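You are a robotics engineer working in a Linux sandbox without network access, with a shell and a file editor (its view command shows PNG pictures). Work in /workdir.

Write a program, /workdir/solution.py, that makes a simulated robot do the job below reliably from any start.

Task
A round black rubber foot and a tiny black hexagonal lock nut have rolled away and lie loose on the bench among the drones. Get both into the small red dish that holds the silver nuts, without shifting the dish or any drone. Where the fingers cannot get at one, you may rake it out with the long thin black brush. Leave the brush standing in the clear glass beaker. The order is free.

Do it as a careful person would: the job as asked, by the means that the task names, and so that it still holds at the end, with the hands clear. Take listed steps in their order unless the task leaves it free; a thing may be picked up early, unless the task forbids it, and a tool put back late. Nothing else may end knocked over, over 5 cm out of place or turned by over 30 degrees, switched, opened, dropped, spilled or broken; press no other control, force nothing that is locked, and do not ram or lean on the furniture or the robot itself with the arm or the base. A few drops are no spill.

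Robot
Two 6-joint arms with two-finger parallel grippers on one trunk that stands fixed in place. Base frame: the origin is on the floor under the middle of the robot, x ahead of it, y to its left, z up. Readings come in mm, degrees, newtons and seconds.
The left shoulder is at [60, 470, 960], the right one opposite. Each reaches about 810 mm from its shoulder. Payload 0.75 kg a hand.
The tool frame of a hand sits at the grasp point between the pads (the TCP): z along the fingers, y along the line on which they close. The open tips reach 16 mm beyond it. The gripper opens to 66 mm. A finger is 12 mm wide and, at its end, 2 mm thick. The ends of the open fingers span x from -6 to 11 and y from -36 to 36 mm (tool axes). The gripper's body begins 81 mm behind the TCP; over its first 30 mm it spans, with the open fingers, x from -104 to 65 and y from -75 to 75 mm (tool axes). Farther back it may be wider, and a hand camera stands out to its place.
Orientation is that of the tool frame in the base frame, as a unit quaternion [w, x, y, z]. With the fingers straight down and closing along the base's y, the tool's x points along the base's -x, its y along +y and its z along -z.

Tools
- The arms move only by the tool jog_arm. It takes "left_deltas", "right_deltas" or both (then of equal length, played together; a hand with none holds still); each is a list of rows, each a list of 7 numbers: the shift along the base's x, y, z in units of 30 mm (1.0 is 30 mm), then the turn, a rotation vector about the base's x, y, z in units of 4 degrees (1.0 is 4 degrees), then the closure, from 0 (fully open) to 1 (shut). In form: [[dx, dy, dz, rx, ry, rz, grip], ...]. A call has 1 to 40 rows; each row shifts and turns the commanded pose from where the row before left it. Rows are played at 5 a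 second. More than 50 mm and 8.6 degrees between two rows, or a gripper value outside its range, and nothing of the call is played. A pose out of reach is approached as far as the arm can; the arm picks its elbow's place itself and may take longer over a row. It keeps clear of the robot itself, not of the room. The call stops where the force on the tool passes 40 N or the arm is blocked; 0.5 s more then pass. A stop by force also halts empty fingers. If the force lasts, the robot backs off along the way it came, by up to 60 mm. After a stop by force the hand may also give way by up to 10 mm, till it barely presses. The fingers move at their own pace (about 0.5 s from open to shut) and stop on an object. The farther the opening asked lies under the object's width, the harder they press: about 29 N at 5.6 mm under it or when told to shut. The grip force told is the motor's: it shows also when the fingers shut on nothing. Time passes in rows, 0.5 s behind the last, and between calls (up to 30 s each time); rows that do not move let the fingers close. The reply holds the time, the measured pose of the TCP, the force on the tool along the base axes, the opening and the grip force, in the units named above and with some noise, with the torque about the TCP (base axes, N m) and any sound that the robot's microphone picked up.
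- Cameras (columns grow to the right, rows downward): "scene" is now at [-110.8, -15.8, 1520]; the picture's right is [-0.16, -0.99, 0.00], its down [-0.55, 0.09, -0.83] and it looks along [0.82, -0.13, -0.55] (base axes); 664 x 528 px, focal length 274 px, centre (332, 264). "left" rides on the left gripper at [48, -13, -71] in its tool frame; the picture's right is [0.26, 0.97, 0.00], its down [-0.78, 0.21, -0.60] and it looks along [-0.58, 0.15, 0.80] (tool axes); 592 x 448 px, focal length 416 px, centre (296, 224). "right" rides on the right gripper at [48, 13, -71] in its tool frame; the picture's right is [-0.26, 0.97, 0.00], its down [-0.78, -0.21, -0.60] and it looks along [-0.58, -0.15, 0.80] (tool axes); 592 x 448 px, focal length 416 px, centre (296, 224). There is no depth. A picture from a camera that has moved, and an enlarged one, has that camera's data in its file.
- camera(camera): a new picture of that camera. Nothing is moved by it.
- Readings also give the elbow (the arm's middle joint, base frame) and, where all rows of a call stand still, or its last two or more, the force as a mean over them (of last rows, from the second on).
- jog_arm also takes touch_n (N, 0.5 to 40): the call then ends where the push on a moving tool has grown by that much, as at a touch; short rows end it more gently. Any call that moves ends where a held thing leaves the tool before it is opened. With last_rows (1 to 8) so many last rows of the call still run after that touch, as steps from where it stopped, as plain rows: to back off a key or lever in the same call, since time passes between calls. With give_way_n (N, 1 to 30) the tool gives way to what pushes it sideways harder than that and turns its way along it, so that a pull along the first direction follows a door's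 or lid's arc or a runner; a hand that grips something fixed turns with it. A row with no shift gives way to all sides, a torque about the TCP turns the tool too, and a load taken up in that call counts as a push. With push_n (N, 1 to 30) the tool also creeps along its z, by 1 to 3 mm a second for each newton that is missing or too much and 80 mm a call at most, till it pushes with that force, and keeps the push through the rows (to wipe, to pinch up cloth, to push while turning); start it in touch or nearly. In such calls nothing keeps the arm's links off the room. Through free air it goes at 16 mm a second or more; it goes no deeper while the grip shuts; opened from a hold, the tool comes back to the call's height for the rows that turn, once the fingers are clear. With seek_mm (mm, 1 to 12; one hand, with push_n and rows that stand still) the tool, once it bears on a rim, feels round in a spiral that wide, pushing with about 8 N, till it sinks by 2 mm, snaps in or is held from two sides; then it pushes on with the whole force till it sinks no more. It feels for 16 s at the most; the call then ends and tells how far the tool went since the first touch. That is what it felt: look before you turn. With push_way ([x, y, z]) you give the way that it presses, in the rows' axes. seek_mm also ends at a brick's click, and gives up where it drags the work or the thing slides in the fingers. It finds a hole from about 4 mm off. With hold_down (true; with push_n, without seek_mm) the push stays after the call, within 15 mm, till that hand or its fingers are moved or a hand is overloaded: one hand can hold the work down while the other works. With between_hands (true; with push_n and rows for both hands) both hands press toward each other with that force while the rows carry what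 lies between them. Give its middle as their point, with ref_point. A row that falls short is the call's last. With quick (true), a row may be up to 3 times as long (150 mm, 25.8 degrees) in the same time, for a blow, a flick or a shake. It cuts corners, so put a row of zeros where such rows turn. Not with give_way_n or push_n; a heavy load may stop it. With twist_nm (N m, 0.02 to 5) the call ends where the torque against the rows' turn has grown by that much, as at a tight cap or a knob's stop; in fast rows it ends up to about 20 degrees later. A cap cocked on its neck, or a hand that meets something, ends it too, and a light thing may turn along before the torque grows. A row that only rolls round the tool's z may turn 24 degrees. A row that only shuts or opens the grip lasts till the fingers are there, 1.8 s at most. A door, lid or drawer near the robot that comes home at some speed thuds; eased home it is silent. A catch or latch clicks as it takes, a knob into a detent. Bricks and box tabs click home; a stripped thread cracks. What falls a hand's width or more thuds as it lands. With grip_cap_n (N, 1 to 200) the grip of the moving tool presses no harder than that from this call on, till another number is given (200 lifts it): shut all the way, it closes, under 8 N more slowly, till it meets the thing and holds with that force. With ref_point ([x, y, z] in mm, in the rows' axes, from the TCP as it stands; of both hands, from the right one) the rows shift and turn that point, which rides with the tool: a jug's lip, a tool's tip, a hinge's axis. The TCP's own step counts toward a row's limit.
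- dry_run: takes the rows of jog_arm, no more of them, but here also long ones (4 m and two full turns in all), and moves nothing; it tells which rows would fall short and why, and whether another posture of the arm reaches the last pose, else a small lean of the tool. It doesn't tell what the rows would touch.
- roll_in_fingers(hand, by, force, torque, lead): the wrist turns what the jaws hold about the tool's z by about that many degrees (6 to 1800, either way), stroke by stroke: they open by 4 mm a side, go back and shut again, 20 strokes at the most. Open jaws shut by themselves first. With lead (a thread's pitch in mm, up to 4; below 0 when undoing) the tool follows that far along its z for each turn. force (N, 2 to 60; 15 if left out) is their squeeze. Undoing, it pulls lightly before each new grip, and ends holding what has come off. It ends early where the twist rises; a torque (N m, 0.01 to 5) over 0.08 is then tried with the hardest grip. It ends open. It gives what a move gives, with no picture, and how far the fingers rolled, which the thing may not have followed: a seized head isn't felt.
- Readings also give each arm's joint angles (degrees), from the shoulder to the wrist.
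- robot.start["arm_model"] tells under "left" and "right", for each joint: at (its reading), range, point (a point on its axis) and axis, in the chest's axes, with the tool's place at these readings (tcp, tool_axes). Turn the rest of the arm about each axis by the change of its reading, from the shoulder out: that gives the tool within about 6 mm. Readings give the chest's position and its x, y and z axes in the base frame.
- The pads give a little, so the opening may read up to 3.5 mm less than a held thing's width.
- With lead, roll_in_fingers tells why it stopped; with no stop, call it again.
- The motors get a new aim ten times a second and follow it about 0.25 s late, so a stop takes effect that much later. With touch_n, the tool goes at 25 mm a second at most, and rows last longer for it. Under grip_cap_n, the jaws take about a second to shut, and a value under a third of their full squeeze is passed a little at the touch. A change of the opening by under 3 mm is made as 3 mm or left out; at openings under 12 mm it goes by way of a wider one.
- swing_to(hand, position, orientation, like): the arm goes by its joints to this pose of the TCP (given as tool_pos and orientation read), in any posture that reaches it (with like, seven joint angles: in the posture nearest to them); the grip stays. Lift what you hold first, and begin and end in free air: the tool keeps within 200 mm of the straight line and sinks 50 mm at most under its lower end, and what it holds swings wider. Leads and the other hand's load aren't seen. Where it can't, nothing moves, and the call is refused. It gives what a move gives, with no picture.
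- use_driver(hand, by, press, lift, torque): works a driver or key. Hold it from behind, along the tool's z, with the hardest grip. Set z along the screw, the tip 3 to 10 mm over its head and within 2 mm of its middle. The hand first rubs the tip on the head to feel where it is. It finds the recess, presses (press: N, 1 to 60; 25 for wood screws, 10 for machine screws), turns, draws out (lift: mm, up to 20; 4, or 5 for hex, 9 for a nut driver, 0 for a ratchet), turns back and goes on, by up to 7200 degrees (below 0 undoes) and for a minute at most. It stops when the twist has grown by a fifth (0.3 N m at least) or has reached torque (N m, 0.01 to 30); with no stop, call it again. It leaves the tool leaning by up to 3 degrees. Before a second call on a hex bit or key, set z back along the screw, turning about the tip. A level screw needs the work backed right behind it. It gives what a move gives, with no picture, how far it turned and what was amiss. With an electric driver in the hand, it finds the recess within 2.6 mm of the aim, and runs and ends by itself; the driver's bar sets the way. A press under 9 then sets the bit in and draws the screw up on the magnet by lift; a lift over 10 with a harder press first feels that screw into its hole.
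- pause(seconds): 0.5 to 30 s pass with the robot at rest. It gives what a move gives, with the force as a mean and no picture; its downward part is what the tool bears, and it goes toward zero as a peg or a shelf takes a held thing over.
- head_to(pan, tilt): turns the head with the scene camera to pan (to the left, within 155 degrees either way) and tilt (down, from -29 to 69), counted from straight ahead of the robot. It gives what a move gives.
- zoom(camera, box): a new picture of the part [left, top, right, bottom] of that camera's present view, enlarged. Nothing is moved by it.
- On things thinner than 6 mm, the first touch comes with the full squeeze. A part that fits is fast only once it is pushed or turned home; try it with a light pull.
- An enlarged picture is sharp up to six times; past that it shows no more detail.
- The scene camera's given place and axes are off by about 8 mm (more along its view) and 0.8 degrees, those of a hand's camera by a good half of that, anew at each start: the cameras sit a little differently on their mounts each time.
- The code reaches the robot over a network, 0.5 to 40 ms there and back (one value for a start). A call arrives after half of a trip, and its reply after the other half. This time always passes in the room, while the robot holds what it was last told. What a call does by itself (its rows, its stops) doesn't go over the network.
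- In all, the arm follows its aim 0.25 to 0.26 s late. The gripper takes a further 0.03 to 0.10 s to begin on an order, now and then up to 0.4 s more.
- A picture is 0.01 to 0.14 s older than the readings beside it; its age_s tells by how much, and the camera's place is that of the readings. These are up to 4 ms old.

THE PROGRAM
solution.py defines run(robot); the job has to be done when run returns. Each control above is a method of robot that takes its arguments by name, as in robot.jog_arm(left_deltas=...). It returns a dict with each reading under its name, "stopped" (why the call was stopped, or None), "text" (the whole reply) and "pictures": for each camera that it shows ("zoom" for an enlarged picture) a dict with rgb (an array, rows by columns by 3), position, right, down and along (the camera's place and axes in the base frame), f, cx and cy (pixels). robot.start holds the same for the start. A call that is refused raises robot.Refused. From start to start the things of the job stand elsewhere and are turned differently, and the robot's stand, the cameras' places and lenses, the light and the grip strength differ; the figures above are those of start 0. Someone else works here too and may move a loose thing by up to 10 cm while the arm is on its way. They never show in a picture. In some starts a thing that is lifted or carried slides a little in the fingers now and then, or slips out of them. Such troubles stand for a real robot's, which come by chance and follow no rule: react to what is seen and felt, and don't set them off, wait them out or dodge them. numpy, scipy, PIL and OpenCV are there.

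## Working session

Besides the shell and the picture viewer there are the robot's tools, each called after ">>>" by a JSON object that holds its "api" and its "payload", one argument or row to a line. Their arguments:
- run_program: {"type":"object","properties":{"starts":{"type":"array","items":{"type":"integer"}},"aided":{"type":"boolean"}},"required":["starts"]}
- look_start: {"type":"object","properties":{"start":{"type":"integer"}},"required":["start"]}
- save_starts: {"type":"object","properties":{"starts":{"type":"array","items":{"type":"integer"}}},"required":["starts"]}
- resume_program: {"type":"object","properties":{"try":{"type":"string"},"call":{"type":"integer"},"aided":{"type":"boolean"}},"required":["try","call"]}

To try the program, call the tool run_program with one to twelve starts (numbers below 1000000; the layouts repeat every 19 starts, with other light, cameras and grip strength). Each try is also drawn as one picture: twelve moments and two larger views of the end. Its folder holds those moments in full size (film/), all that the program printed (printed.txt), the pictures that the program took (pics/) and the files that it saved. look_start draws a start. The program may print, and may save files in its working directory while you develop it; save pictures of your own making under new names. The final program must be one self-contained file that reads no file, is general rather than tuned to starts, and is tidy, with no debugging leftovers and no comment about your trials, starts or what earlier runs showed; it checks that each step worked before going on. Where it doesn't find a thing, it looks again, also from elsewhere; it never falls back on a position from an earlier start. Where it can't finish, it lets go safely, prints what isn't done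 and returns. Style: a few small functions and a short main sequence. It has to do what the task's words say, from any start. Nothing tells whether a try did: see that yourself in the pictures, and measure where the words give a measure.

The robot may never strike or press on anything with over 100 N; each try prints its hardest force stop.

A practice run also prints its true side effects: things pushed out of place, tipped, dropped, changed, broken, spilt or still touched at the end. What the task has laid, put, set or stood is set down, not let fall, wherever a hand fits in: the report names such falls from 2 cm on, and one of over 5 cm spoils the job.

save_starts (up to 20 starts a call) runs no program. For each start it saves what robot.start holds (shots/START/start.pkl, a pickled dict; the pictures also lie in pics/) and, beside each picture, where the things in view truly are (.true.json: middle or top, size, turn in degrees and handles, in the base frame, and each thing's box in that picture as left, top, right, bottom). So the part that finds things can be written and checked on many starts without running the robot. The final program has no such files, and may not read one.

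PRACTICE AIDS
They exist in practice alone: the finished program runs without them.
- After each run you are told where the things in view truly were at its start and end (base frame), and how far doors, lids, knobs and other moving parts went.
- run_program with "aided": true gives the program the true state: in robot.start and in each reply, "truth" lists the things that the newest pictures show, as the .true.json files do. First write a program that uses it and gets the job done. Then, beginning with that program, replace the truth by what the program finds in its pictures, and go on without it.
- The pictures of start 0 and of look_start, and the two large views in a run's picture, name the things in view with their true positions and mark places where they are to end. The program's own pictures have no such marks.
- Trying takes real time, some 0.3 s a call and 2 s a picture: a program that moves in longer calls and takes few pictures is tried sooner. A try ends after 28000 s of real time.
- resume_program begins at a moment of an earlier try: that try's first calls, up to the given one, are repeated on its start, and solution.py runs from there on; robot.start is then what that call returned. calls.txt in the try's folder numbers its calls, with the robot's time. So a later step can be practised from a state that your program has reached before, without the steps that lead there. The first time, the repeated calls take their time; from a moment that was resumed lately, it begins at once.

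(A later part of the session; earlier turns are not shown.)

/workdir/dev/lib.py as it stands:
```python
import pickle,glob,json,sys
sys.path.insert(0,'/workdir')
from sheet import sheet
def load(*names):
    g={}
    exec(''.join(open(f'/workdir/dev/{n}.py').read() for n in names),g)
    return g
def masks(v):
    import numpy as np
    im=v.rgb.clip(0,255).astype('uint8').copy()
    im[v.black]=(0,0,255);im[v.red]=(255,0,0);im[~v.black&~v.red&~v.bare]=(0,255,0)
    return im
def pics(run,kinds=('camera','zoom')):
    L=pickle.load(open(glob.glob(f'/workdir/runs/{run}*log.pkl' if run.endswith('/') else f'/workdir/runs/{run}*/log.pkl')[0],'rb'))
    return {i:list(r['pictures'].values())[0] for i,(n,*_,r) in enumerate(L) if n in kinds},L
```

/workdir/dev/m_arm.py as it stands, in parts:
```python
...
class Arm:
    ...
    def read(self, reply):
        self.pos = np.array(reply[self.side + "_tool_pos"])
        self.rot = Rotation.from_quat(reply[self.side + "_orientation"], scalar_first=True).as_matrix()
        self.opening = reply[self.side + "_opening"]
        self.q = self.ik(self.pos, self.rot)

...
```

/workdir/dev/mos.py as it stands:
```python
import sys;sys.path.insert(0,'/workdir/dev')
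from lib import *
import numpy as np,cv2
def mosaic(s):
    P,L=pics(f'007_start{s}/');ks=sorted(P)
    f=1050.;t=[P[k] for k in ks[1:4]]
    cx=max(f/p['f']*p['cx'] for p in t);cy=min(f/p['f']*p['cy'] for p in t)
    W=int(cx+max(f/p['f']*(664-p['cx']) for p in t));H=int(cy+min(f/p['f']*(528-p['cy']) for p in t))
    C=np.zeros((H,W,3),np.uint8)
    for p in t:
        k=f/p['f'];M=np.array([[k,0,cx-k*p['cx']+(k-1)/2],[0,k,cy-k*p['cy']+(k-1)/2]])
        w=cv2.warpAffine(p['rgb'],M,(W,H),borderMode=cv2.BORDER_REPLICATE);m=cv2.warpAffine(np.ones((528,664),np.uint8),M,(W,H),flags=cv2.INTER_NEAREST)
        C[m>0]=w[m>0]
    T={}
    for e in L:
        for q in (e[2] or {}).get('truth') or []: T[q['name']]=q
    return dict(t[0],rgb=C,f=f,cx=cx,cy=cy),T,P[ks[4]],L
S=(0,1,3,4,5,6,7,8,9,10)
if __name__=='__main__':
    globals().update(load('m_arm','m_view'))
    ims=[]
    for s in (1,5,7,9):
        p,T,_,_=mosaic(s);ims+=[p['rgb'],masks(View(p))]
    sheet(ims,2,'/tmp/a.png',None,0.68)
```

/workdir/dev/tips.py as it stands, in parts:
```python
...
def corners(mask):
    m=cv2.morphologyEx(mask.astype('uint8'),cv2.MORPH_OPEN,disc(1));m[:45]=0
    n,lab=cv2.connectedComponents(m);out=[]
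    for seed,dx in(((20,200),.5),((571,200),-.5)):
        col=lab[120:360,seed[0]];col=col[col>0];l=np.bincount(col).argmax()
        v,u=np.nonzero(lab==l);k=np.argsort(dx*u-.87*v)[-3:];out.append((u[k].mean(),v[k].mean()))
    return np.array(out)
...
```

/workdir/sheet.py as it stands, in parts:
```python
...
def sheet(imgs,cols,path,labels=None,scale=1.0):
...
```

View /tmp/a.png

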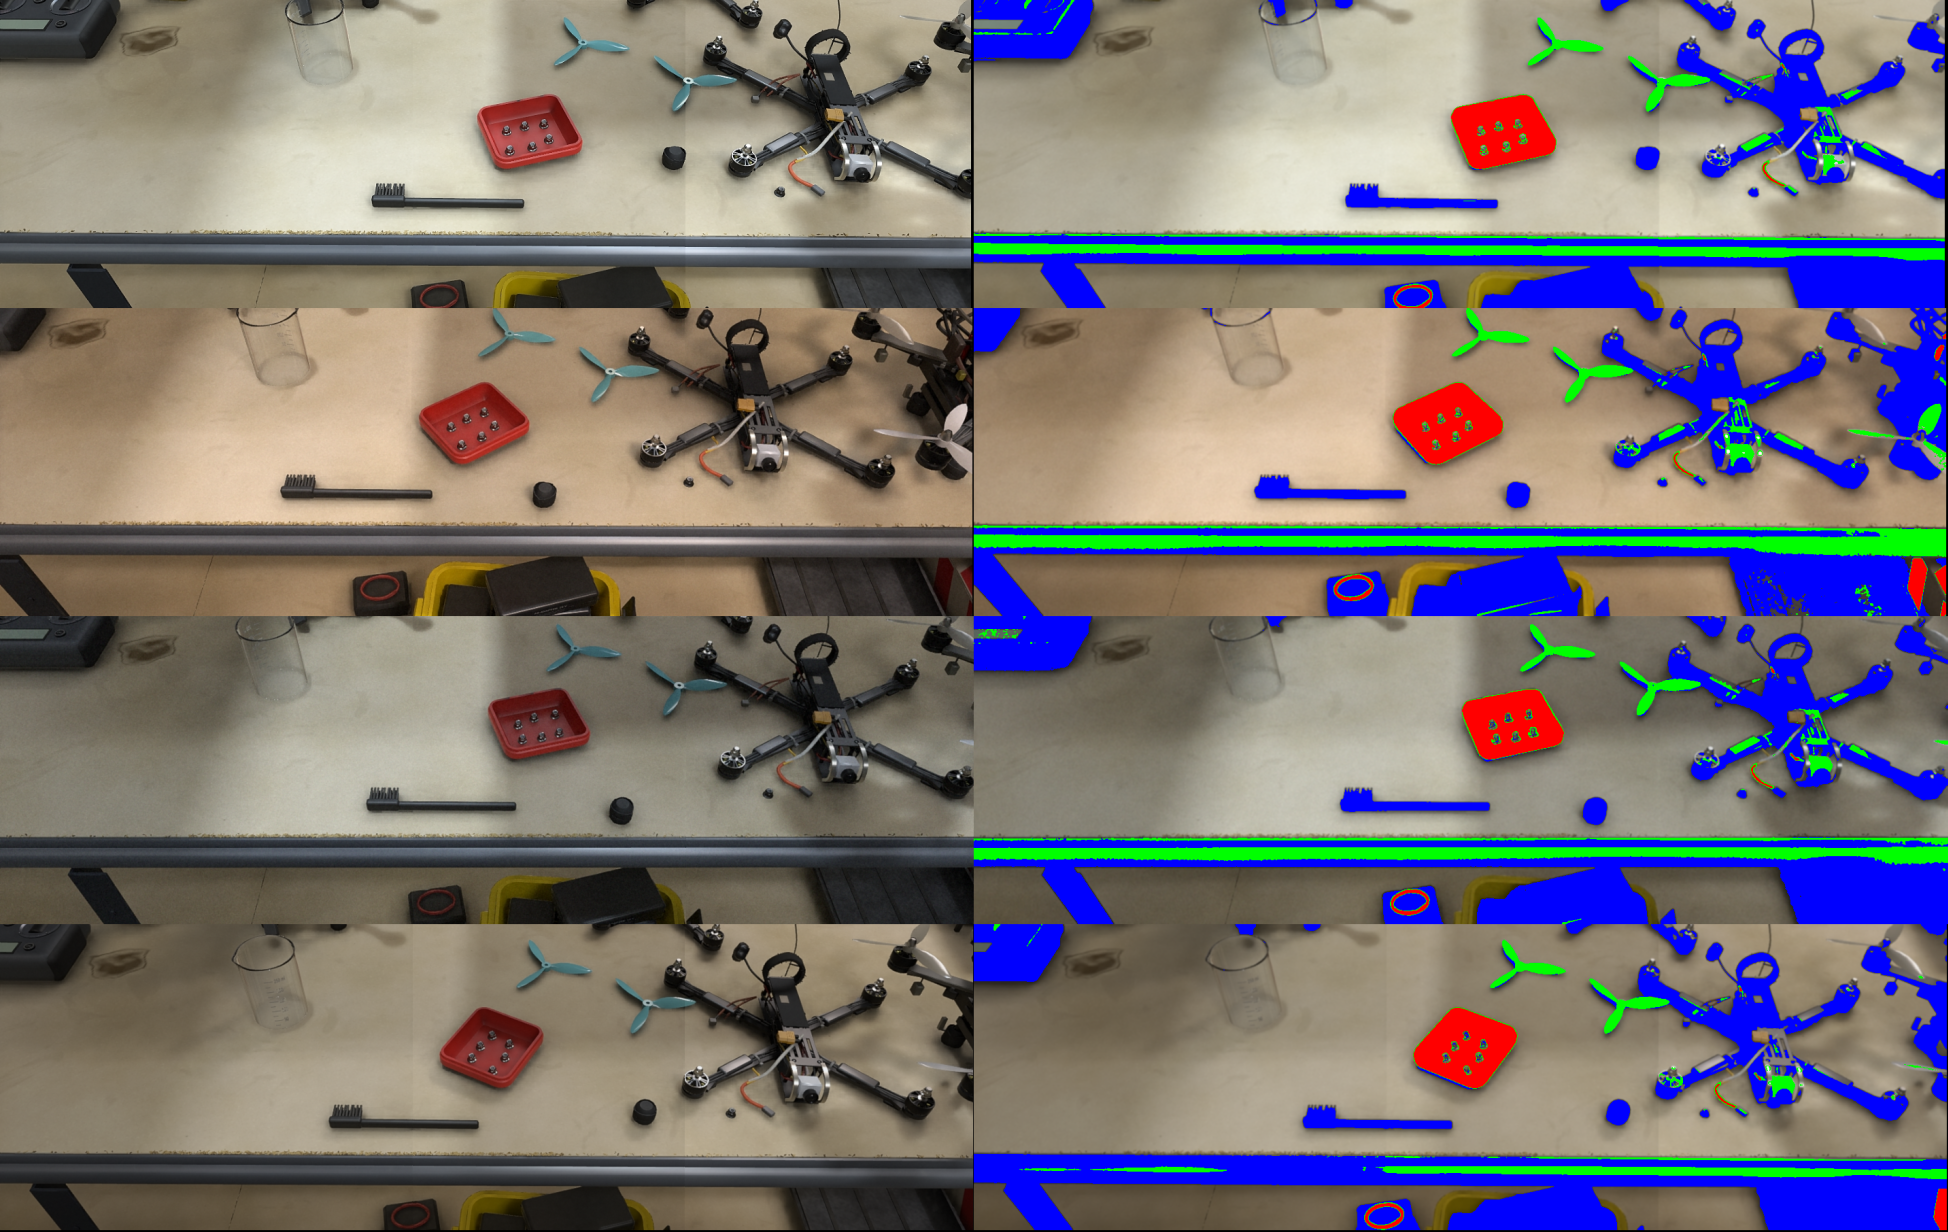

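```bash
cd /workdir; cat > dev/m_head.py <<'E'
"""Put the rubber foot and the lock nut into the red dish and stand the brush in the beaker."""
from collections import namedtuple

import cv2
import numpy as np
from scipy.optimize import least_squares
from scipy.spatial import ConvexHull, KDTree
from scipy.spatial.transform import Rotation

Thing = namedtuple("Thing", "name width height area")       # mm; area of its outline in mm2
NUT = Thing("lock nut", 11, 8, 90)
FOOT = Thing("rubber foot", 25, 23, 600)
BRUSH = Thing("brush", 9, 12, 2400)
BENCH, DISH_FLOOR, RIM = 900.0, 902.0, 995.0                # heights; RIM is the beaker's
BEAKER_RADIUS = 35
HANDLE = 130                                                # from the brush's end to its bristles

UP = np.array([0.0, 0.0, 1.0])
FULL_OPEN = 66.0
JOINT_LOW = np.array([-170, -95, 30, -170, 12, -168])
JOINT_HIGH = np.array([170, 66, 165, 170, 122, 168])
FRICTION = np.array([0.13, 1.0, 0.42, 0.1, 0.25, 0.15])     # degrees by which a moving joint trails
SAG = np.array([0, -1.15, -0.25, 0, -0.05, 0])              # degrees by which the weight pulls it off


class Trouble(Exception):
    """A step did not work; the caller looks again and retries."""


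def turn(axes, degrees):
    return Rotation.from_euler(axes, degrees, degrees=True).as_matrix()


def tool_rot(heading, tilt):
    """Fingers down, then tilted toward heading; the camera rides on the side behind them."""
    return turn("ZY", [heading, 180 - tilt])


def bearing(vector):
    return np.degrees(np.arctan2(vector[1], vector[0]))


def circle(radius, count=36):
    angles = np.linspace(0, 2 * np.pi, count, endpoint=False)
    return radius * np.c_[np.cos(angles), np.sin(angles), np.zeros(count)]
E
cat > dev/m_see.py <<'E'


def disc(radius):
    return cv2.getStructuringElement(cv2.MORPH_ELLIPSE, (2 * int(radius) + 1,) * 2)


def outlines(mask):
    """The outline of each patch of a mask, also of those that lie in another's hole."""
    found, tree = cv2.findContours(mask.astype(np.uint8), cv2.RETR_CCOMP, cv2.CHAIN_APPROX_NONE)
    return [points[:, 0] for i, points in enumerate(found) if tree[0, i, 3] < 0 and len(points) > 12]


def filled(outline, shape):
    return cv2.fillPoly(np.zeros(shape, np.uint8), [np.rint(outline).astype(np.int32)], 1) > 0


class View:
    """A picture with its camera, sorted into bare bench, black things and red things."""

    def __init__(self, picture):
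        self.eye = np.array(picture["position"], float)
        self.axes = np.array([picture["right"], picture["down"], picture["along"]])
        self.f, self.middle = picture["f"], np.array([picture["cx"], picture["cy"]]) - 0.5
        self.rgb = cv2.GaussianBlur(picture["rgb"].astype(np.float32), (0, 0), 0.9) + 2
        self.size = np.array(self.rgb.shape[1::-1])
        r, g, b = self.rgb.transpose(2, 0, 1)
        beige = (g > 70) & (g > 0.8 * r) & (b > 0.55 * r) & (b < 0.98 * r)
        r, g, b = (self.rgb / (np.median(self.rgb[beige], axis=0) if beige.any() else 150)).transpose(2, 0, 1)
        light = cv2.morphologyEx(cv2.resize(g, None, fx=0.125, fy=0.125, interpolation=cv2.INTER_AREA), cv2.MORPH_CLOSE, disc(14))
        self.shade = g / np.maximum(cv2.resize(cv2.blur(light, (5, 5)), tuple(self.size)), 0.55)
        tone = self.shade * (1 - 1.6 * np.clip(b / r - 1.05, 0, 0.22))
        coloured = (r > 1.25 * g + 0.03) | (g > 1.25 * r + 0.03)
        self.red = r > 1.55 * g + 0.04
        self.black = (tone < 0.36) & ~coloured
        self.bare = (tone >= 0.36) & ~coloured & ((b < 1.25 * r + 0.02) | (self.rgb[..., 0] > 235))

    def project(self, points):
        local = (points - self.eye) @ self.axes.T
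        return local[..., :2] / np.maximum(local[..., 2:], 1) * self.f + self.middle

    def on_level(self, pixels, z):
        """Where the rays through these pixels meet the height z."""
        rays = (np.asarray(pixels) - self.middle) / self.f @ self.axes[:2] + self.axes[2]
        return self.eye + rays * (z - self.eye[2]) / np.minimum(rays[..., 2:], -0.01)

    def scale(self, point):
        """Pixels to the millimetre around a point."""
        offset = point - self.eye
        return self.f * np.sqrt(np.linalg.norm(offset) / (offset @ self.axes[2]) ** 3)

    def sample(self, image, points):
        """What an image of this view holds where these points appear; zero outside it."""
        u, v = np.moveaxis(np.rint(self.project(points)).astype(int), -1, 0)
        inside = (u >= 0) & (v >= 0) & (u < self.size[0]) & (v < self.size[1])
        return image[v * inside, u * inside] * inside


def grid(middle, half_x, half_y, z, step=1.0):
    x, y = np.meshgrid(np.arange(-half_x, half_x + step, step), np.arange(-half_y, half_y + step, step))
    return np.dstack([x + middle[0], y + middle[1], np.full(x.shape, z)])


def find_lumps(view, thing, level=BENCH):
    """Middles of the lone black patches that have the thing's size, the likeliest first."""
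    found = []
    for outline in outlines(~view.bare):
        hull = cv2.convexHull(outline)
        moments = cv2.moments(hull)
        if moments["m00"] < 30 or (outline <= 0).any() or (outline >= view.size - 1).any():
            continue
        place = view.on_level(np.array([moments["m10"], moments["m01"]]) / moments["m00"], level + 0.45 * thing.height)
        misfit = abs(np.log(moments["m00"] / view.scale(place) ** 2 / thing.area))
        short, long = sorted(cv2.minAreaRect(hull)[1])
        if misfit < 0.6 and long < 1.6 * short:
            black = view.black[filled(hull, view.black.shape)].mean()
            if black > 0.45:
                found.append((misfit - black, place))
    return [place for _, place in sorted(found, key=lambda pair: pair[0])]


def dish_shell():
    """Points on the dish's outside, about the middle of its base."""
    ring = circle(1, 24) @ turn("z", 7.5)
    return np.vstack([ring * radius + np.sign(ring) * [38, 33, 0] + z * UP for radius, z in ((12, 0), (13, 12), (11, 22))])


def fit_dish(view, middle, yaw, rise=0.01):
    """Fit the dish to the red outline; rise is how far its height may give. Gives middle, yaw and misfit."""
    outline = max(outlines(view.red), key=lambda points: cv2.contourArea(points), default=np.zeros((0, 2)))
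    outline = outline[((outline > 1) & (outline < view.size - 2)).all(axis=1)][::3]
    shell, scale = dish_shell(), view.scale(middle)

    def gaps(pose):
        sides = ConvexHull(view.project(shell @ turn("z", pose[3]).T + pose[:3])).equations
        return np.r_[(outline @ sides[:, :2].T + sides[:, 2]).max(axis=1) / scale, (pose[2] - middle[2]) / rise]

    pose = np.r_[middle, yaw]
    for soft in (5, 0.5):
        fit = least_squares(gaps, pose, loss="cauchy", f_scale=soft, diff_step=1e-5, max_nfev=25)
        pose = fit.x
    return pose[:3], pose[3], (abs(fit.fun) < 1).sum() * 3 / scale


def find_dish(view):
    """Middle and yaw of the red patch that has the dish's size, or None."""
    for outline in outlines(view.red):
        (x, y), sides, yaw = cv2.minAreaRect(view.on_level(outline, BENCH + 11)[:, :2].astype(np.float32))
        if 85 < min(sides) and max(sides) < 140:
            return max((fit_dish(view, np.array([x, y, BENCH]), yaw + extra) for extra in (0, 90)), key=lambda fit: fit[2])


def find_beaker(view, middle, half_x, half_y):
    """The middle of the beaker's rim: a thin dark ring. Gives it with the share of the ring that shows."""
    ridge = cv2.morphologyEx(view.shade, cv2.MORPH_BLACKHAT, disc(3))
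    places = grid(middle, half_x, half_y, RIM)
    lines = view.sample(np.clip(ridge / 0.1, 0, 1), places).astype(np.float32)
    off = abs(np.linalg.norm(grid([0, 0], 44, 44, 0), axis=2) - BEAKER_RADIUS)
    on, beside = off < 1, (off > 4) & (off < 8)
    score = cv2.filter2D(lines, -1, on / on.sum() - 1.5 * beside / beside.sum(), borderType=cv2.BORDER_CONSTANT)
    return places.reshape(-1, 3)[score.argmax()], score.max()
E
cat > /tmp/t1.py <<'E'
import sys,time;sys.path.insert(0,'/workdir/dev')
from mos import *
globals().update(load('m_head','m_see'))
np.set_printoptions(suppress=True,precision=1,linewidth=200)
for s in S:
    p,T,z,_=mosaic(s);t0=time.time();v=View(p)
    n,lab=cv2.connectedComponents(v.bare.astype('uint8'),connectivity=4);top=lab==np.bincount(lab[lab>0]).argmax()
    top=np.maximum.accumulate(top[::-1])[::-1];v.bare&=top;v.red&=top;v.black&=top
    c=lambda n:np.array(T[n]['centre']) if n in T else np.array(T['flux brush']['centre'])+[13,-365,0]
    d=find_dish(v);b=find_beaker(v,[500,250],250,300)
    print(s,'nut',[(x-c('lock nut'))[:2] for x in find_lumps(v,NUT)],'foot',[(x-c('rubber foot'))[:2] for x in find_lumps(v,FOOT)],'dish',(d[0]-c('nut dish'))[:2],round((d[1]-T['nut dish']['yaw']+90)%180-90,1),round(d[2]),'beaker',(b[0]-c('lab beaker'))[:2],round(b[1],2),round(time.time()-t0,2))
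E
python /tmp/t1.py | sed 's/array//g'
```

```text
0 nut [([ 7.6, -5.1]), ([ 344.2, -343.2])] foot [([10.1, -5.4])] dish [ 9.4 -1.7] 90.0 163 beaker [ 6. -5.] 0.83 0.13
1 nut [([-13.7,  -3.4])] foot [([-10.7,  -5. ])] dish [-5.  -3.5] -0.2 202 beaker [-10.  -3.] 0.55 0.09
3 nut [([7.3, 5.2])] foot [([5.1, 7.7])] dish [ 8.9 10.6] 1.3 247 beaker [ 3. 14.] 0.77 0.1
4 nut [([  6., -16.])] foot [([  8.1, -14. ])] dish [ 11.3 -13.3] 1.5 190 beaker [ 8. -2.] 0.62 0.1
5 nut [([14. , -8.3])] foot [([15.6, -5.2])] dish [21.9 -3.4] 0.0 226 beaker [23.  4.] 0.42 0.1
6 nut [([-3. ,  6.4])] foot [([-7.2,  3.4])] dish [-2.5  1. ] 1.0 197 beaker [-16.  -1.] 0.73 0.08
7 nut [([7.5, 3.7])] foot [([8.9, 3.6]), ([ 333.8, -246.4])] dish [13.7  5. ] -0.2 201 beaker [6. 7.] 0.45 0.09
8 nut [([-30. ,   1.1])] foot [([-26.8,  -1.7])] dish [-19.8  -4.1] -1.4 189 beaker [-22.  -2.] 0.84 0.09
9 nut [([ 306.9, -327.2]), ([-10.7,   0.6]), ([  58.1, -100.5])] foot [([-7.1, -2. ]), ([ 281.7, -176.8])] dish [-2.8 -5.1] -0.5 172 beaker [-6. -9.] 0.73 0.09
10 nut [([ 7.6, -6.6])] foot [([ 8.1, -3.7])] dish [11.8 -1. ] -2.3 128 beaker [9. 3.] 0.74 0.11
```

```bash
cd /workdir; cat > /tmp/t2.py <<'E'
import sys,time;sys.path.insert(0,'/workdir/dev')
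from mos import *
globals().update(load('m_head','m_see'))
np.set_printoptions(suppress=True,precision=2,linewidth=200)
V=[]
P,L=pics('005')
for k in (33,34,38,39,41,42,63): V.append((View(P[k]),np.array([480,-120,900.]),-90))
for s in S:
    p,T,z,_=mosaic(s);V.append((View(z),np.array(T['nut dish']['centre'])-[0,0,11],T['nut dish']['yaw']))
def shell(q):
    ring = circle(1, 24) @ turn("z", 7.5)
    rc=q[0]
    return np.vstack([ring * (rc-d) + np.sign(ring) * [51-rc, 46-rc, 0] + z * UP for d, z in ((q[1], 0), (q[2], q[3]),(0,q[4]), (q[5], 22))])
O=[]
for v,c,yaw in V:
    o=max(outlines(v.red),key=cv2.contourArea);o=o[((o>1)&(o<v.size-2)).all(1)][::6];O.append(o)
def res1(i,x,sh):
    v,c,yaw=V[i];s=ConvexHull(v.project(sh@turn('zxy',[yaw+x[3],x[4],x[5]]).T+c+x[:3])).equations
    return np.r_[(O[i]@s[:,:2].T+s[:,2]).max(1)/v.scale(c),x[2]/8,x[4]/2,x[5]/2]
q=np.array([13,1,0.5,6,14,2.]);X=np.zeros((len(V),6))
for it in range(4):
    sh=shell(q)
    for i in range(len(V)):
        for f in ((5,.5) if it==0 else (.5,)): X[i]=least_squares(lambda x:res1(i,x,sh),X[i],loss='cauchy',f_scale=f).x
z=least_squares(lambda z:np.concatenate([res1(i,z[6+6*i:12+6*i],shell(z[:6])) for i in range(len(V))]),np.r_[q,X.ravel()],loss='cauchy',f_scale=.4,max_nfev=25).x
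q=z[:6];X=z[6:].reshape(-1,6);print(q);print(X)
ims=[]
for i in (1,3,5,7,10,14):
    v,c,yaw=V[i];x=X[i];im=v.rgb.clip(0,255).astype('uint8');uv=v.project(shell(q)@turn('zxy',[yaw+x[3],x[4],x[5]]).T+c+x[:3])
    cv2.polylines(im,[cv2.convexHull(np.rint(uv).astype('int32'))],True,(0,255,0));im[O[i][:,1],O[i][:,0]]=255;ims.append(im[40:450,60:600]);print(np.median(abs(res1(i,x,shell(q)))))
sheet(ims,3,'/tmp/a.png')
E
python /tmp/t2.py
```

```text
[13.14 -1.63 -2.46  8.68 15.04 13.03]
[[  9.39  -5.08  -0.2   -1.37   0.2    1.57]
 [  8.48  -5.34   0.81  -1.41   0.04   1.34]
 [  7.35  -6.57   0.73  -1.94  -0.11   1.3 ]
 [  6.92  -6.82   1.74  -1.97  -0.37   1.03]
 [  3.06 -15.68   4.67  -2.63  -1.52   0.23]
 [  2.2  -15.38   6.05  -2.58  -1.14   0.48]
 [ 18.87   1.9    0.25  -0.12  -0.1    1.11]
 [ 15.    -5.3    0.38   0.13  -0.3    0.62]
 [ -1.28  -5.05  -1.34  -0.15   0.33   0.8 ]
 [  4.22   9.49   9.25   0.78  -0.7    0.1 ]
 [  1.08 -10.05  13.87   0.09  -0.81   0.97]
 [ 11.47  -4.43  14.28  -0.19  -0.27  -0.4 ]
 [ 10.72   2.56 -13.11   0.36  -0.59   0.37]
 [ 17.34   3.45  -0.96  -0.29  -0.14   0.5 ]
 [-13.7   -2.84  -4.1   -1.1    0.53   1.28]
 [  7.42  -4.04  -7.44  -0.4    0.29   0.31]
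 [  4.78  -1.65  10.31   0.58   0.11   0.85]]
0.10656074593902111
0.08412381253019721
0.11504175079282525
0.14095102567985449
0.11559998211931506
0.15401386936329667
```

View /tmp/a.png

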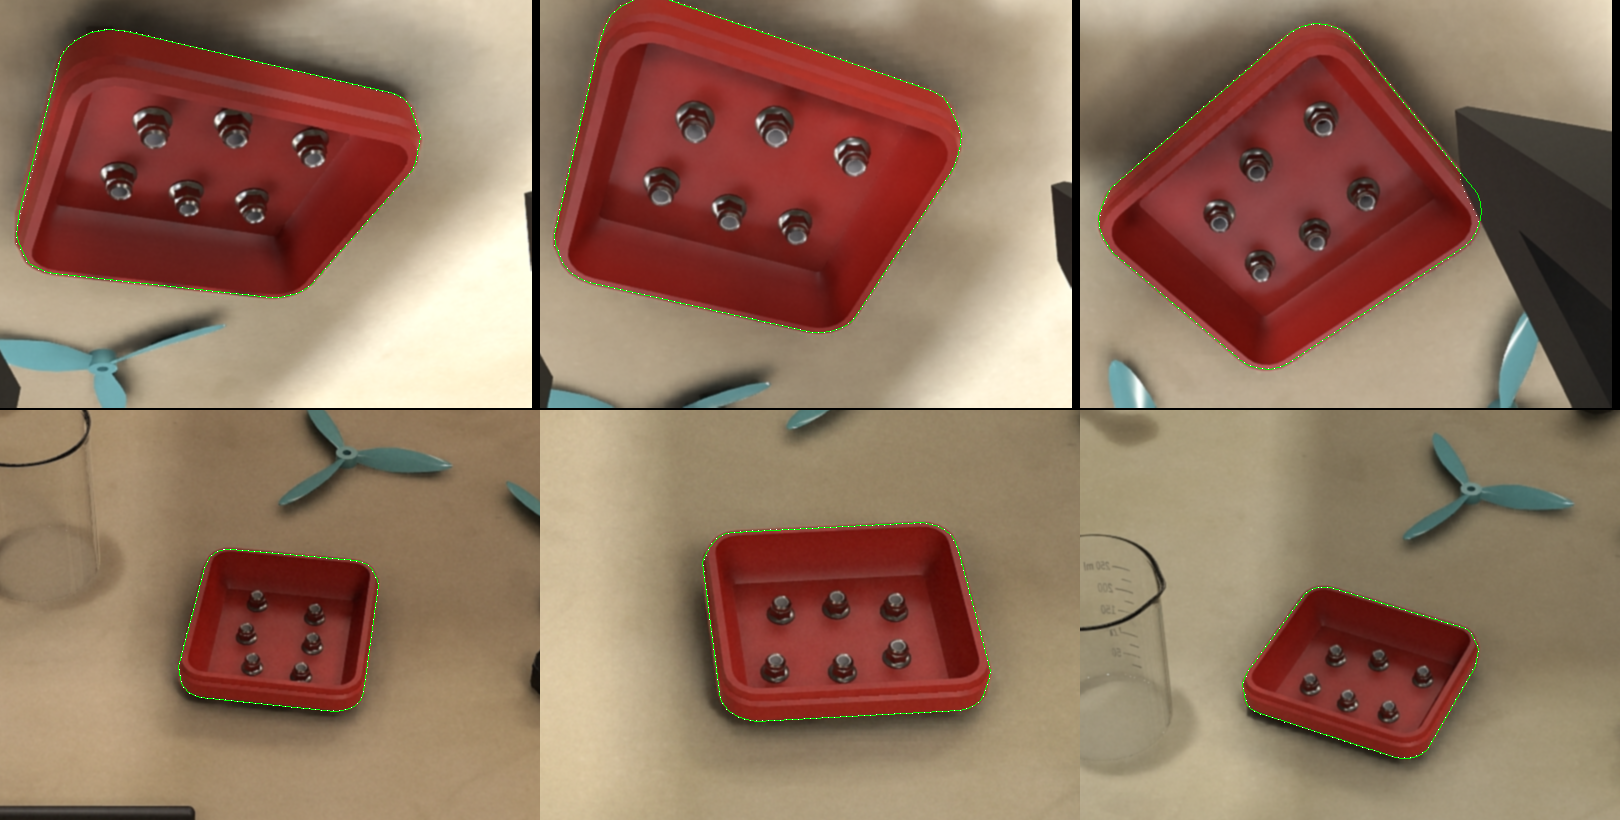

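```bash
cd /workdir; cat > /tmp/t2.py <<'E'
import sys,time;sys.path.insert(0,'/workdir/dev')
from mos import *
globals().update(load('m_head','m_see'))
np.set_printoptions(suppress=True,precision=2,linewidth=200)
V=[]
def nuts(L): return np.array(sorted({tuple(t['centre']) for e in L if e[2] for t in e[2].get('truth') or [] if t['name']=='spare nut'}))-[0,0,.5]
P,L=pics('005')
for k in (33,34,38,39,41,42,63): V.append((View(P[k]),np.array([480,-120,900.]),-90,nuts(L)))
for s in S:
    p,T,z,L=mosaic(s);V.append((View(z),np.array(T['nut dish']['centre'])-[0,0,11],T['nut dish']['yaw'],nuts(L)))
def shell(q):
    ring = circle(1, 24) @ turn("z", 7.5)
    rc=q[0]
    return np.vstack([ring * (rc-d) + np.sign(ring) * [q[6]-rc, q[7]-rc, 0] + z * UP for d, z in ((q[1], q[2]), (0,q[3]), (q[4], q[5]))])
O=[];N=[]
for v,c,yaw,n in V:
    o=max(outlines(v.red),key=cv2.contourArea);ins=filled(o,v.red.shape)&~v.red
    o=o[((o>1)&(o<v.size-2)).all(1)][::6];O.append(o);b=[]
    ins=cv2.morphologyEx(ins.astype('uint8'),cv2.MORPH_CLOSE,disc(1.5*v.scale(c)))
    for h in outlines(ins):
        m=cv2.moments(cv2.convexHull(h));a=m['m00']/v.scale(c)**2
        if 75<a<130: b.append([m['m10']/m['m00'],m['m01']/m['m00']])
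    N.append(np.array(b).reshape(-1,2));print(len(n),len(b),end=' | ')
def res1(i,x,sh,w=3):
    v,c,yaw,n=V[i];R=turn('zxy',x[3:]);s=ConvexHull(v.project(sh@(R@turn('z',yaw)).T+c+x[:3])).equations
    d=N[i][:,None]-v.project((n-c)@R.T+c+x[:3])[None];d=d[np.arange(len(d)),np.linalg.norm(d,axis=2).argmin(1)]/v.scale(c)
    return np.r_[(O[i]@s[:,:2].T+s[:,2]).max(1)/v.scale(c),x[2]/8,x[4]/2,x[5]/2,np.tile(d.ravel()*.5,w*4)]
q=np.array([14,1,4,14,2,22,52,47.]);X=np.zeros((len(V),6));k=8
for it in range(2):
    sh=shell(q)
    for i in range(len(V)):
        for f in ((5,.5) if it==0 else (.5,)): X[i]=least_squares(lambda x:res1(i,x,sh,it*3),X[i],loss='cauchy',f_scale=f).x
z=least_squares(lambda z:np.concatenate([res1(i,z[k+6*i:k+6+6*i],shell(z[:k])) for i in range(len(V))]),np.r_[q,X.ravel()],loss='cauchy',f_scale=.4,max_nfev=40).x
q=z[:k];X=z[k:].reshape(-1,6);print(q)
for i in range(len(V)):
    r=res1(i,X[i],shell(q),1);print(X[i],np.median(abs(r[:len(O[i])])).round(2),(2*r[-2*len(N[i]):].reshape(-1,2).mean(0)))
E
python /tmp/t2.py
```

```text
Traceback (most recent call last):
  File "/tmp/t2.py", line 10, in <module>
    p,T,z,L=mosaic(s);V.append((View(z),np.array(T['nut dish']['centre'])-[0,0,11],T['nut dish']['yaw'],nuts(L)))
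                                                                                                        ~~~~^^^
  File "/tmp/t2.py", line 6, in nuts
    def nuts(L): return np.array(sorted({tuple(t['centre']) for e in L if e[2] for t in e[2].get('truth') or [] if t['name']=='spare nut'}))-[0,0,.5]
                        ~~~~~~~~~~~~~~~~~~~~~~~~~~~~~~~~~~~~~~~~~~~~~~~~~~~~~~~~~~~~~~~~~~~~~~~~~~~~~~~~~~~~~~~~~~~~~~~~~~~~~~~~~~~~~~~~~~~~^~~~~~~~~
ValueError: operands could not be broadcast together with shapes (0,) (3,) 
```

```bash
cd /workdir; python - <<'E'
import sys;sys.path.insert(0,'/workdir/dev')
from mos import *
for s in S:
    p,T,z,L=mosaic(s);print(s,[sum(t['name']=='spare nut' for t in e[2].get('truth') or []) for e in L if e[2]])
P,L=pics('005');print([sum(t['name']=='spare nut' for t in e[2].get('truth') or []) for e in L if e[2]])
E
```

```text
0 [6, 6, 6, 6, 5, 0, 0, 0, 0, 0, 0, 0, 0]
1 [0, 0, 0, 0, 0, 0, 0, 0, 0, 0, 0, 0, 0]
3 [1, 0, 0, 0, 0, 0, 0, 0, 0, 0, 0, 0, 0]
4 [3, 3, 3, 3, 3, 0, 0, 0, 0, 0, 0, 0, 0]
5 [2, 2, 2, 2, 2, 0, 0, 0, 0, 0, 0, 0, 0]
6 [2, 0, 0, 0, 0, 0, 0, 0, 0, 0, 0, 0, 0]
7 [6, 6, 6, 6, 6, 0, 0, 0, 0, 0, 0, 0, 0]
8 [3, 3, 3, 3, 0, 0, 0, 0, 0, 0, 0, 0, 0]
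9 [1, 1, 1, 1, 1, 0, 0, 0, 0, 0, 0, 0, 0]
10 [2, 2, 2, 2, 2, 0, 0, 0, 0, 0, 0, 0, 0]
[6, 6, 6, 6, 6, 0, 0, 6, 6, 4, 4, 4, 4, 2, 2, 2, 2, 2, 2, 2, 2, 2, 6, 6, 6, 6, 6, 5, 5, 5, 3, 3, 3, 6, 6, 6, 6, 6, 6, 6, 6, 6, 6, 0, 0, 6, 6, 6, 6, 6, 6, 6, 6, 6, 6, 6, 6, 3, 0, 0, 0, 0, 0, 0, 0, 0]
```

```bash
cd /workdir; python - <<'E'
import re
s=open('/tmp/t2.py').read()
s=s.replace("def nuts(L): return np.array(sorted({tuple(t['centre']) for e in L if e[2] for t in e[2].get('truth') or [] if t['name']=='spare nut'}))-[0,0,.5]",
"def nuts(s): return np.array([(0,0,0.)]+sorted({tuple(t['centre']) for ss in (s,s+19) for c in ('left','right','scene') for t in json.load(open(f'shots/{ss}/pics/000_{c}.true.json'))['things'] if t['name']=='spare nut'}))-[0,0,.5]")
s=s.replace("-90,nuts(L)","-90,nuts(2)").replace("['yaw'],nuts(L)","['yaw'],nuts(s)")
s=s.replace("(2*r[-2*len(N[i]):].reshape(-1,2).mean(0))","(lambda d:(len(d),d.mean(0)))((lambda d:d[np.hypot(*d.T)<4])(2*r[-2*len(N[i]):].reshape(-1,2)))")
open('/tmp/t2.py','w').write(s)
E
python /tmp/t2.py 2>/dev/null
```

```text
7 5 | 7 6 | 7 6 | 7 6 | 7 6 | 7 6 | 7 6 | 7 5 | 7 6 | 2 6 | 5 6 | 4 6 | 3 5 | 9 6 | 8 6 | 3 5 | 3 6 | [15.4   0.75  8.11 16.85  1.89 22.23 52.65 47.97]
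[ 6.65 -6.4  -5.71 -1.51  0.28  1.49] 0.19 (5, array([-0.46,  0.13]))
[ 5.69 -6.57 -4.78 -1.4   0.11  1.31] 0.09 (6, array([-0.19, -0.11]))
[ 5.47 -7.48 -4.85 -1.93 -0.07  1.31] 0.17 (6, array([-0.25, -0.07]))
[ 4.8  -7.65 -3.54 -1.89 -0.24  1.23] 0.08 (6, array([-0.11, -0.27]))
[  1.66 -14.77  -0.46  -2.72  -1.83   0.64] 0.18 (6, array([0.12, 0.07]))
[  0.65 -14.43   0.93  -2.68  -1.37   0.94] 0.1 (6, array([ 0.05, -0.13]))
[10.89  3.4   0.05 -0.15 -0.15  1.06] 0.16 (6, array([ 0.04, -0.55]))
[ 8.51 -5.09 -1.61 -0.02 -0.37  0.19] 0.14 (5, array([-0.04,  0.07]))
[-8.87 -4.38 -1.96 -0.3   0.11  0.71] 0.17 (6, array([-0.06,  0.03]))
[-2.48  8.37  8.13  0.61 -1.02 -0.  ] 0.13 (1, array([0.58, 0.13]))
[-7.05 -8.76 14.02 -0.02 -0.93  1.14] 0.12 (4, array([-0.12,  0.14]))
[ 3.7  -4.77 13.59 -0.19 -0.44 -0.41] 0.08 (3, array([0.2 , 0.02]))
[  5.43   1.95 -15.32   0.37  -0.46  -0.12] 0.1 (1, array([0.19, 0.23]))
[ 8.95  3.91 -1.22 -0.68 -0.68  0.43] 0.23 (6, array([ 0.13, -0.06]))
[-21.16  -2.84  -4.85  -0.8    0.58   1.19] 0.18 (6, array([ 0.14, -0.09]))
[ 1.51 -4.14 -9.67 -0.57 -0.11 -0.09] 0.14 (2, array([ 0.1 , -0.29]))
[-3.69 -1.54 10.03  0.57  0.1   0.85] 0.13 (2, array([-0.1 ,  0.11]))
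```

```bash
cd /workdir; python - <<'E'
s=open('dev/m_see.py').read()
s=s[:s.index('def grid(')]
s+='''def grid(middle, half_x, half_y, z, step=1.0):
    x, y = np.meshgrid(np.arange(-half_x, half_x + step, step), np.arange(-half_y, half_y + step, step))
    return np.dstack([x + middle[0], y + middle[1], np.full(x.shape, z)])


def patches(view, mask, z):
    """Hull, place (at the height z) and area in mm2 of each patch that lies wholly in the picture."""
    for outline in outlines(mask):
        hull = cv2.convexHull(outline)[:, 0]
        moments = cv2.moments(hull)
        if moments["m00"] > 20 and (hull > 0).all() and (hull < view.size - 1).all():
            place = view.on_level(np.array([moments["m10"], moments["m01"]]) / moments["m00"], z)
            yield hull, place, moments["m00"] / view.scale(place) ** 2


def find_lumps(view, thing, level=BENCH):
    """Middles of the black patches of the thing's size that no wire leads to, the likeliest first."""
    found = []
    for hull, place, area in patches(view, ~view.bare, level + 0.45 * thing.height):
        misfit = abs(np.log(area / thing.area))
        short, long = sorted(cv2.minAreaRect(hull)[1])
        if misfit < 0.6 and long < 1.6 * short:
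            inside = filled(hull, view.black.shape)
            away = cv2.distanceTransform((~inside).astype(np.uint8), cv2.DIST_L2, 3) / view.scale(place)
            black, wire = view.black[inside].mean(), view.ridge[(away > 2.5) & (away < 6)].max()
            if black > 0.45:
                found.append((misfit - black + 4 * wire, place))
    return [place for _, place in sorted(found, key=lambda pair: pair[0])]


def find_brush(view, level=BENCH):
    """Where the bristles begin on the handle's axis and the heading from there to its end, or None."""
    for outline in outlines(view.black):
        rim = view.on_level(outline, level + 6)[:, :2]
        low, high = rim.min(axis=0), rim.max(axis=0)
        if not 90 < np.linalg.norm(high - low) < 260:
            continue
        places = grid((low + high) / 2, *(high - low) / 2, level + 6, 0.5)
        points = handle = places[view.sample(filled(outline, view.black.shape), places)]
        for _ in range(3):
            middle = handle.mean(axis=0)
            axis = np.linalg.eigh(np.cov(handle.T))[1][:, 2]
            along = (points - middle) @ axis
            slices = ((along - along.min()) / 2).astype(int)
            widths = np.bincount(slices) / 8
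            wide = widths > np.median(widths) + 7
            handle = points[~wide[slices] & (widths[slices] > 0.7 * np.median(widths))]
        if 6 < np.median(widths) < 17 and 2 <= wide.sum() < 25 and (~wide).sum() > 35:
            head = along[wide[slices]]
            start = head[abs(head).argmin()]
            if abs(start) > 30:
                return middle + start * axis, bearing(-start * axis)


def dish_ring(radius, z, count=24):
    """A level line round the dish, in its own frame; radius is that of the corners."""
    ring = circle(1, count) @ turn("z", 180 / count)
    return ring * radius + np.sign(ring) * [37.2, 32.6, 0] + z * UP


def fit_dish(view, middle, yaw, give=0.01):
    """Fit the dish to the red outline; give is how far its height may be off.

    Returns the middle of its base, its turn and the length of outline that fits."""
    outline = max(outlines(view.red), key=cv2.contourArea, default=np.zeros((0, 2)))
    outline = outline[((outline > 1) & (outline < view.size - 2)).all(axis=1)][::3]
    shell, scale = np.vstack([dish_ring(14.7, 8), dish_ring(15.4, 17), dish_ring(13.5, 22.2)]), view.scale(middle)

    def gaps(change):
        sides = ConvexHull(view.project(shell @ turn("zxy", change[3:] + [yaw, 0, 0]).T + middle + change[:3])).equations
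        return np.r_[(outline @ sides[:, :2].T + sides[:, 2]).max(axis=1) / scale, change[2] / give, change[4:] * 4 / give]

    change = np.zeros(6)
    for soft in (5, 0.5):
        fit = least_squares(gaps, change, loss="cauchy", f_scale=soft, x_scale="jac", max_nfev=30)
        change = fit.x
    return middle + change[:3], turn("zxy", change[3:] + [yaw, 0, 0]), (abs(fit.fun) < 1).sum() * 3 / scale


def find_dish(view):
    """The fitted dish, if the largest red patch has its size."""
    for outline in sorted(outlines(view.red), key=cv2.contourArea)[-1:]:
        (x, y), sides, yaw = cv2.minAreaRect(view.on_level(outline, BENCH + 15)[:, :2].astype(np.float32))
        if 85 < min(sides) and max(sides) < 140:
            return max((fit_dish(view, np.array([x, y, BENCH]), yaw + extra) for extra in (0, 90)), key=lambda fit: fit[2])


def find_beaker(view, middle, half_x, half_y):
    """The middle of the beaker's rim, which shows as a thin dark ring, or None."""
    places = grid(middle, half_x, half_y, RIM)
    lines = view.sample(np.clip(view.ridge / 0.1, 0, 1), places).astype(np.float32)
    off = abs(np.linalg.norm(grid([0, 0], 44, 44, 0), axis=2) - BEAKER_RADIUS)
    on, beside = off < 1, (off > 4) & (off < 8)
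    score = cv2.filter2D(lines, -1, on / on.sum() - 1.5 * beside / beside.sum(), borderType=cv2.BORDER_CONSTANT)
    view.score = score
    return places.reshape(-1, 3)[score.argmax()] if score.max() > 0.3 else None
'''
s=s.replace("        tone = self.shade *","        self.ridge = cv2.morphologyEx(self.shade, cv2.MORPH_BLACKHAT, disc(3))\n        tone = self.shade *")
open('dev/m_see.py','w').write(s)
E
cat > /tmp/t1.py <<'E'
import sys,time;sys.path.insert(0,'/workdir/dev')
from mos import *
src=open('dev/m_head.py').read()+open('dev/m_see.py').read().replace("found.append((misfit - black + 4 * wire, place))","found.append((misfit - black + 4 * wire, place));print('    ',thing.name,place[:2].round(),'area %.0f black %.2f wire %.2f'%(area,black,wire))")
exec(src)
np.set_printoptions(suppress=True,precision=1,linewidth=200)
for s in S:
    p,T,z,_=mosaic(s);t0=time.time();v=View(p)
    n,lab=cv2.connectedComponents(v.bare.astype('uint8'),connectivity=4);top=lab==np.bincount(lab[lab>0]).argmax()
    top=np.maximum.accumulate(top[::-1])[::-1];v.bare&=top;v.red&=top;v.black&=top
    c=lambda n:np.array(T[n]['centre']) if n in T else np.array(T['flux brush']['centre'])+[13,-365,0]
    d=find_dish(v);b=find_beaker(v,[500,250],250,300);br=find_brush(v);sc=v.score.copy();i,j=np.unravel_index(sc.argmax(),sc.shape);sc[max(i-15,0):i+15,max(j-15,0):j+15]=0
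    print(s,'nut',(find_lumps(v,NUT)[0]-c('lock nut'))[:2],'foot',(find_lumps(v,FOOT)[0]-c('rubber foot'))[:2],'dish',(d[0]-c('nut dish'))[:2],round((bearing(d[1][:,0])-T['nut dish']['yaw']+90)%180-90,1),round(d[2]),'beaker',(b-c('lab beaker'))[:2],v.score.max().round(2),sc.max().round(2),'brush',(br[0]-c('flux brush'))[:2]-[-9,48],round(br[1],1),round(time.time()-t0,2))
E
python /tmp/t1.py | sed 's/array//g'
```

```text
     lock nut [ 418. -268.] area 74 black 0.88 wire 0.03
     lock nut [ 754. -606.] area 68 black 0.70 wire 0.05
     rubber foot [ 490. -170.] area 566 black 0.98 wire 0.03
0 nut [ 7.6 -5.1] foot [10.1 -5.4] dish [ 7.  -4.9] 0.4 279 beaker [ 6. -5.] 0.83 0.14 brush [ 7.5 -4.1] -90.4 0.14
     lock nut [ 396. -316.] area 65 black 0.94 wire 0.03
     rubber foot [ 442. -206.] area 543 black 0.98 wire 0.01
1 nut [-13.7  -3.4] foot [-10.7  -5. ] dish [-10.   -4.3] -0.7 233 beaker [-10.  -3.] 0.55 0.16 brush [-8. -3.] -91.1 0.11
     lock nut [ 367. -208.] area 66 black 0.92 wire 0.04
     rubber foot [325.  12.] area 606 black 0.98 wire 0.11
3 nut [7.3 5.2] foot [5.1 7.7] dish [5.4 9.8] 1.0 296 beaker [ 3. 14.] 0.77 0.2 brush [3.4 9.3] -90.1 0.12
     lock nut [ 366. -329.] area 75 black 0.94 wire 0.02
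     rubber foot [ 368. -212.] area 589 black 0.98 wire 0.02
4 nut [  6. -16.] foot [  8.1 -14. ] dish [  7.  -11.5] 1.0 286 beaker [ 8. -2.] 0.62 0.2 brush [ 4.7 -7. ] -90.4 0.11
     lock nut [ 424. -221.] area 68 black 0.81 wire 0.03
     rubber foot [399. -56.] area 582 black 0.97 wire 0.02
5 nut [14.  -8.3] foot [15.6 -5.2] dish [17.6 -3.7] -0.4 211 beaker [23.  4.] 0.42 0.2 brush [16.6 -0.4] -90.9 0.11
     lock nut [ 357. -257.] area 67 black 0.93 wire 0.02
     rubber foot [474. -53.] area 567 black 0.97 wire 0.02
6 nut [-3.   6.4] foot [-7.2  3.4] dish [-10.5  -6. ] -89.3 160 beaker [-16.  -1.] 0.73 0.25 brush [-6.9 -3. ] -89.9 0.12
     lock nut [ 417. -309.] area 64 black 0.92 wire 0.03
     rubber foot [ 386. -139.] area 589 black 0.98 wire 0.03
     rubber foot [ 711. -389.] area 402 black 0.87 wire 0.58
7 nut [7.5 3.7] foot [8.9 3.6] dish [8.1 4.1] -0.7 227 beaker [6. 7.] 0.45 0.12 brush [8.9 5.5] -90.4 0.11
     lock nut [ 380. -262.] area 67 black 0.86 wire 0.02
     rubber foot [ 435. -158.] area 528 black 0.97 wire 0.02
8 nut [-30.    1.1] foot [-26.8  -1.7] dish [-24.3  -3. ] -1.0 196 beaker [-22.  -2.] 0.84 0.18 brush [-19.3  -0.1] -91.7 0.1
     lock nut [ 399. -262.] area 57 black 0.92 wire 0.02
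     lock nut [ 468. -364.] area 55 black 0.54 wire 0.29
     lock nut [ 717. -590.] area 68 black 0.83 wire 0.26
     rubber foot [ 395. -165.] area 538 black 0.98 wire 0.02
     rubber foot [ 684. -340.] area 422 black 0.79 wire 0.56
9 nut [-10.7   0.6] foot [-7.1 -2. ] dish [-7.5 -3.7] -0.2 152 beaker [-6. -9.] 0.73 0.14 brush [-4.2 -4.7] -91.3 0.12
     lock nut [ 418. -270.] area 72 black 0.92 wire 0.02
     rubber foot [419. -91.] area 583 black 0.98 wire 0.02
10 nut [ 7.6 -6.6] foot [ 8.1 -3.7] dish [ 7.5 -1.6] 0.4 306 beaker [9. 3.] 0.74 0.16 brush [5.9 1. ] -90.3 0.11
```

```bash
cd /workdir; python - <<'E'
s=open('dev/m_see.py').read()
a=s.index('def fit_dish(');b=s.index('def find_beaker(')
s=s[:a]+'''def fit_dish(view, middle, yaw):
    """Fit the dish to the red outline. Gives the middle of its base, its turn and the length that fits."""
    outline = max(outlines(view.red), key=cv2.contourArea, default=np.zeros((0, 2)))
    outline = outline[((outline > 1) & (outline < view.size - 2)).all(axis=1)][::3]
    shell, scale = np.vstack([dish_ring(14.7, 8), dish_ring(15.4, 17), dish_ring(13.5, 22.2)]), view.scale(middle)

    def gaps(change):
        sides = ConvexHull(view.project(shell @ turn("zxy", change[3:] + [yaw, 0, 0]).T + middle + change[:3])).equations
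        return np.r_[(outline @ sides[:, :2].T + sides[:, 2]).max(axis=1) / scale, change[2] / 15, np.repeat(change[4:], 9) / 5]

    change = np.zeros(6)
    for soft in (5, 0.5):
        fit = least_squares(gaps, change, loss="cauchy", f_scale=soft, max_nfev=30)
        change = fit.x
    return Dish(middle + change[:3], turn("zxy", change[3:] + [yaw, 0, 0]), (abs(fit.fun[:len(outline)]) < 0.7).sum() * 3 / scale)


def find_dish(view):
    """The fitted dish, if the largest red patch has its size."""
    for outline in sorted(outlines(view.red), key=cv2.contourArea)[-1:]:
        (x, y), sides, yaw = cv2.minAreaRect(view.on_level(outline, BENCH + 15)[:, :2].astype(np.float32))
        if 85 < min(sides) and max(sides) < 140:
            return max((fit_dish(view, np.array([x, y, BENCH]), yaw + extra) for extra in (0, 90)), key=lambda dish: dish.fits)


def dish_contents(view, dish):
    """Rows of x, y (in the dish's frame), radius and black share for all that lies in the dish."""
    mouth = filled(view.project(dish_ring(10, 22) @ dish.rot.T + dish.middle), view.red.shape)
    other = cv2.morphologyEx((mouth & ~view.red).astype(np.uint8), cv2.MORPH_CLOSE, disc(view.scale(dish.middle)))
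    rows = [(*((place - dish.middle) @ dish.rot)[:2], np.sqrt(area / np.pi), view.black[filled(hull, mouth.shape)].mean())
            for hull, place, area in patches(view, other, dish.middle[2] + 5.5) if area > 25]
    return np.reshape(rows, (-1, 4))


'''+s[b:]
s=s.replace("    view.score = score\n","")
s=s.replace("if black > 0.45:","if black > 0.45 and wire < 0.4:")
open('dev/m_see.py','w').write(s)
h=open('dev/m_head.py').read()
h=h.replace('NUT = Thing("lock nut", 11, 8, 90)','Dish = namedtuple("Dish", "middle rot fits")\nNUT = Thing("lock nut", 11, 8, 77)').replace("25, 23, 600","25, 23, 570")
open('dev/m_head.py','w').write(h)
E
cat > /tmp/t1.py <<'E'
import sys,time;sys.path.insert(0,'/workdir/dev')
from mos import *
globals().update(load('m_head','m_see'))
np.set_printoptions(suppress=True,precision=1,linewidth=200)
ims=[]
for s in S:
    p,T,z,_=mosaic(s);t0=time.time();v=View(p);d0=find_dish(v);v=View(z);d=find_dish(v);C=dish_contents(v,d)
    n=np.array(sorted({tuple(t['centre']) for ss in (s,s+19) for c in ('left','right','scene') for t in json.load(open(f'shots/{ss}/pics/000_{c}.true.json'))['things'] if t['name']=='spare nut'}))
    e=[(lambda dd:dd[np.linalg.norm(dd,axis=1).argmin()])(C[:,:2]@d.rot[:2,:2].T-(x-T['nut dish']['centre'])[:2]) for x in n]
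    print(s,[round((bearing(x.rot[:,0])-T['nut dish']['yaw']+90)%180-90,1) for x in (d0,d)],round(d0.fits),round(d.fits),d.middle[2].round(),len(C),'r',C[:,2],'black',(C[:,3]*100).round(),'err',np.mean(e,0),np.abs(e).max().round(1),round(time.time()-t0,2))
    ims+=[masks(v)[130:400,170:500]]
sheet(ims,5,'/tmp/a.png')
E
python /tmp/t1.py | sed 's/array//g;s/np.float64//g'
```

```text
0 [(-0.1), (0.0)] 309 321 897.0 7 r [4.7 5.4 5.4 5.3 5.3 2.9 3.3] black [ 1.  2.  4.  6. 10. 17.  1.] err [ 0.6 -0.1] 4.1 0.11
1 [(86.2), (-0.2)] 310 318 899.0 6 r [5.4 5.5 5.5 5.4 5.3 5.3] black [3. 4. 2. 1. 7. 5.] err [-0.   0.1] 0.5 0.09
3 [(0.5), (0.5)] 293 293 908.0 6 r [5.4 5.4 5.3 5.5 5.3 5.3] black [7. 4. 3. 6. 3. 8.] err [-1.  -0.7] 1.0 0.1
4 [(0.3), (0.0)] 338 340 914.0 6 r [5.4 5.3 5.5 5.3 5.2 5.2] black [5. 3. 2. 4. 3. 4.] err [-0.3  0.2] 0.7 0.09
5 [(-0.4), (-0.4)] 295 301 913.0 6 r [5.3 5.3 5.2 5.3 5.3 5.1] black [3. 3. 1. 4. 3. 6.] err [-0.1 -0.3] 0.6 0.09
6 [(0.4), (0.4)] 319 323 884.0 6 r [4.7 5.4 5.3 5.3 5.3 5.3] black [6. 2. 1. 4. 6. 7.] err [ 0.3 -0.3] 1.2 0.12
7 [(86.0), (85.8)] 297 310 941.0 6 r [5.1 5.  5.3 5.1 5.1 4.9] black [1. 2. 1. 3. 3. 8.] err [1.4 0.6] 4.1 0.09
8 [(-1.1), (-0.9)] 305 307 896.0 6 r [5.4 5.4 5.2 5.4 5.4 5.3] black [2. 2. 2. 5. 8. 4.] err [ 0.  -0.4] 1.4 0.09
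9 [(-0.6), (-0.6)] 289 292 890.0 6 r [4.6 5.3 5.4 5.3 5.4 5.3] black [ 8.  5.  3.  9. 11. 14.] err [ 0.4 -0.1] 0.4 0.09
10 [(0.5), (0.7)] 326 328 910.0 7 r [5.4 5.4 5.4 3.3 5.3 3.3 5.2] black [ 3.  3.  3. 11.  9.  1.  9.] err [0.2 0.1] 0.4 0.09
```

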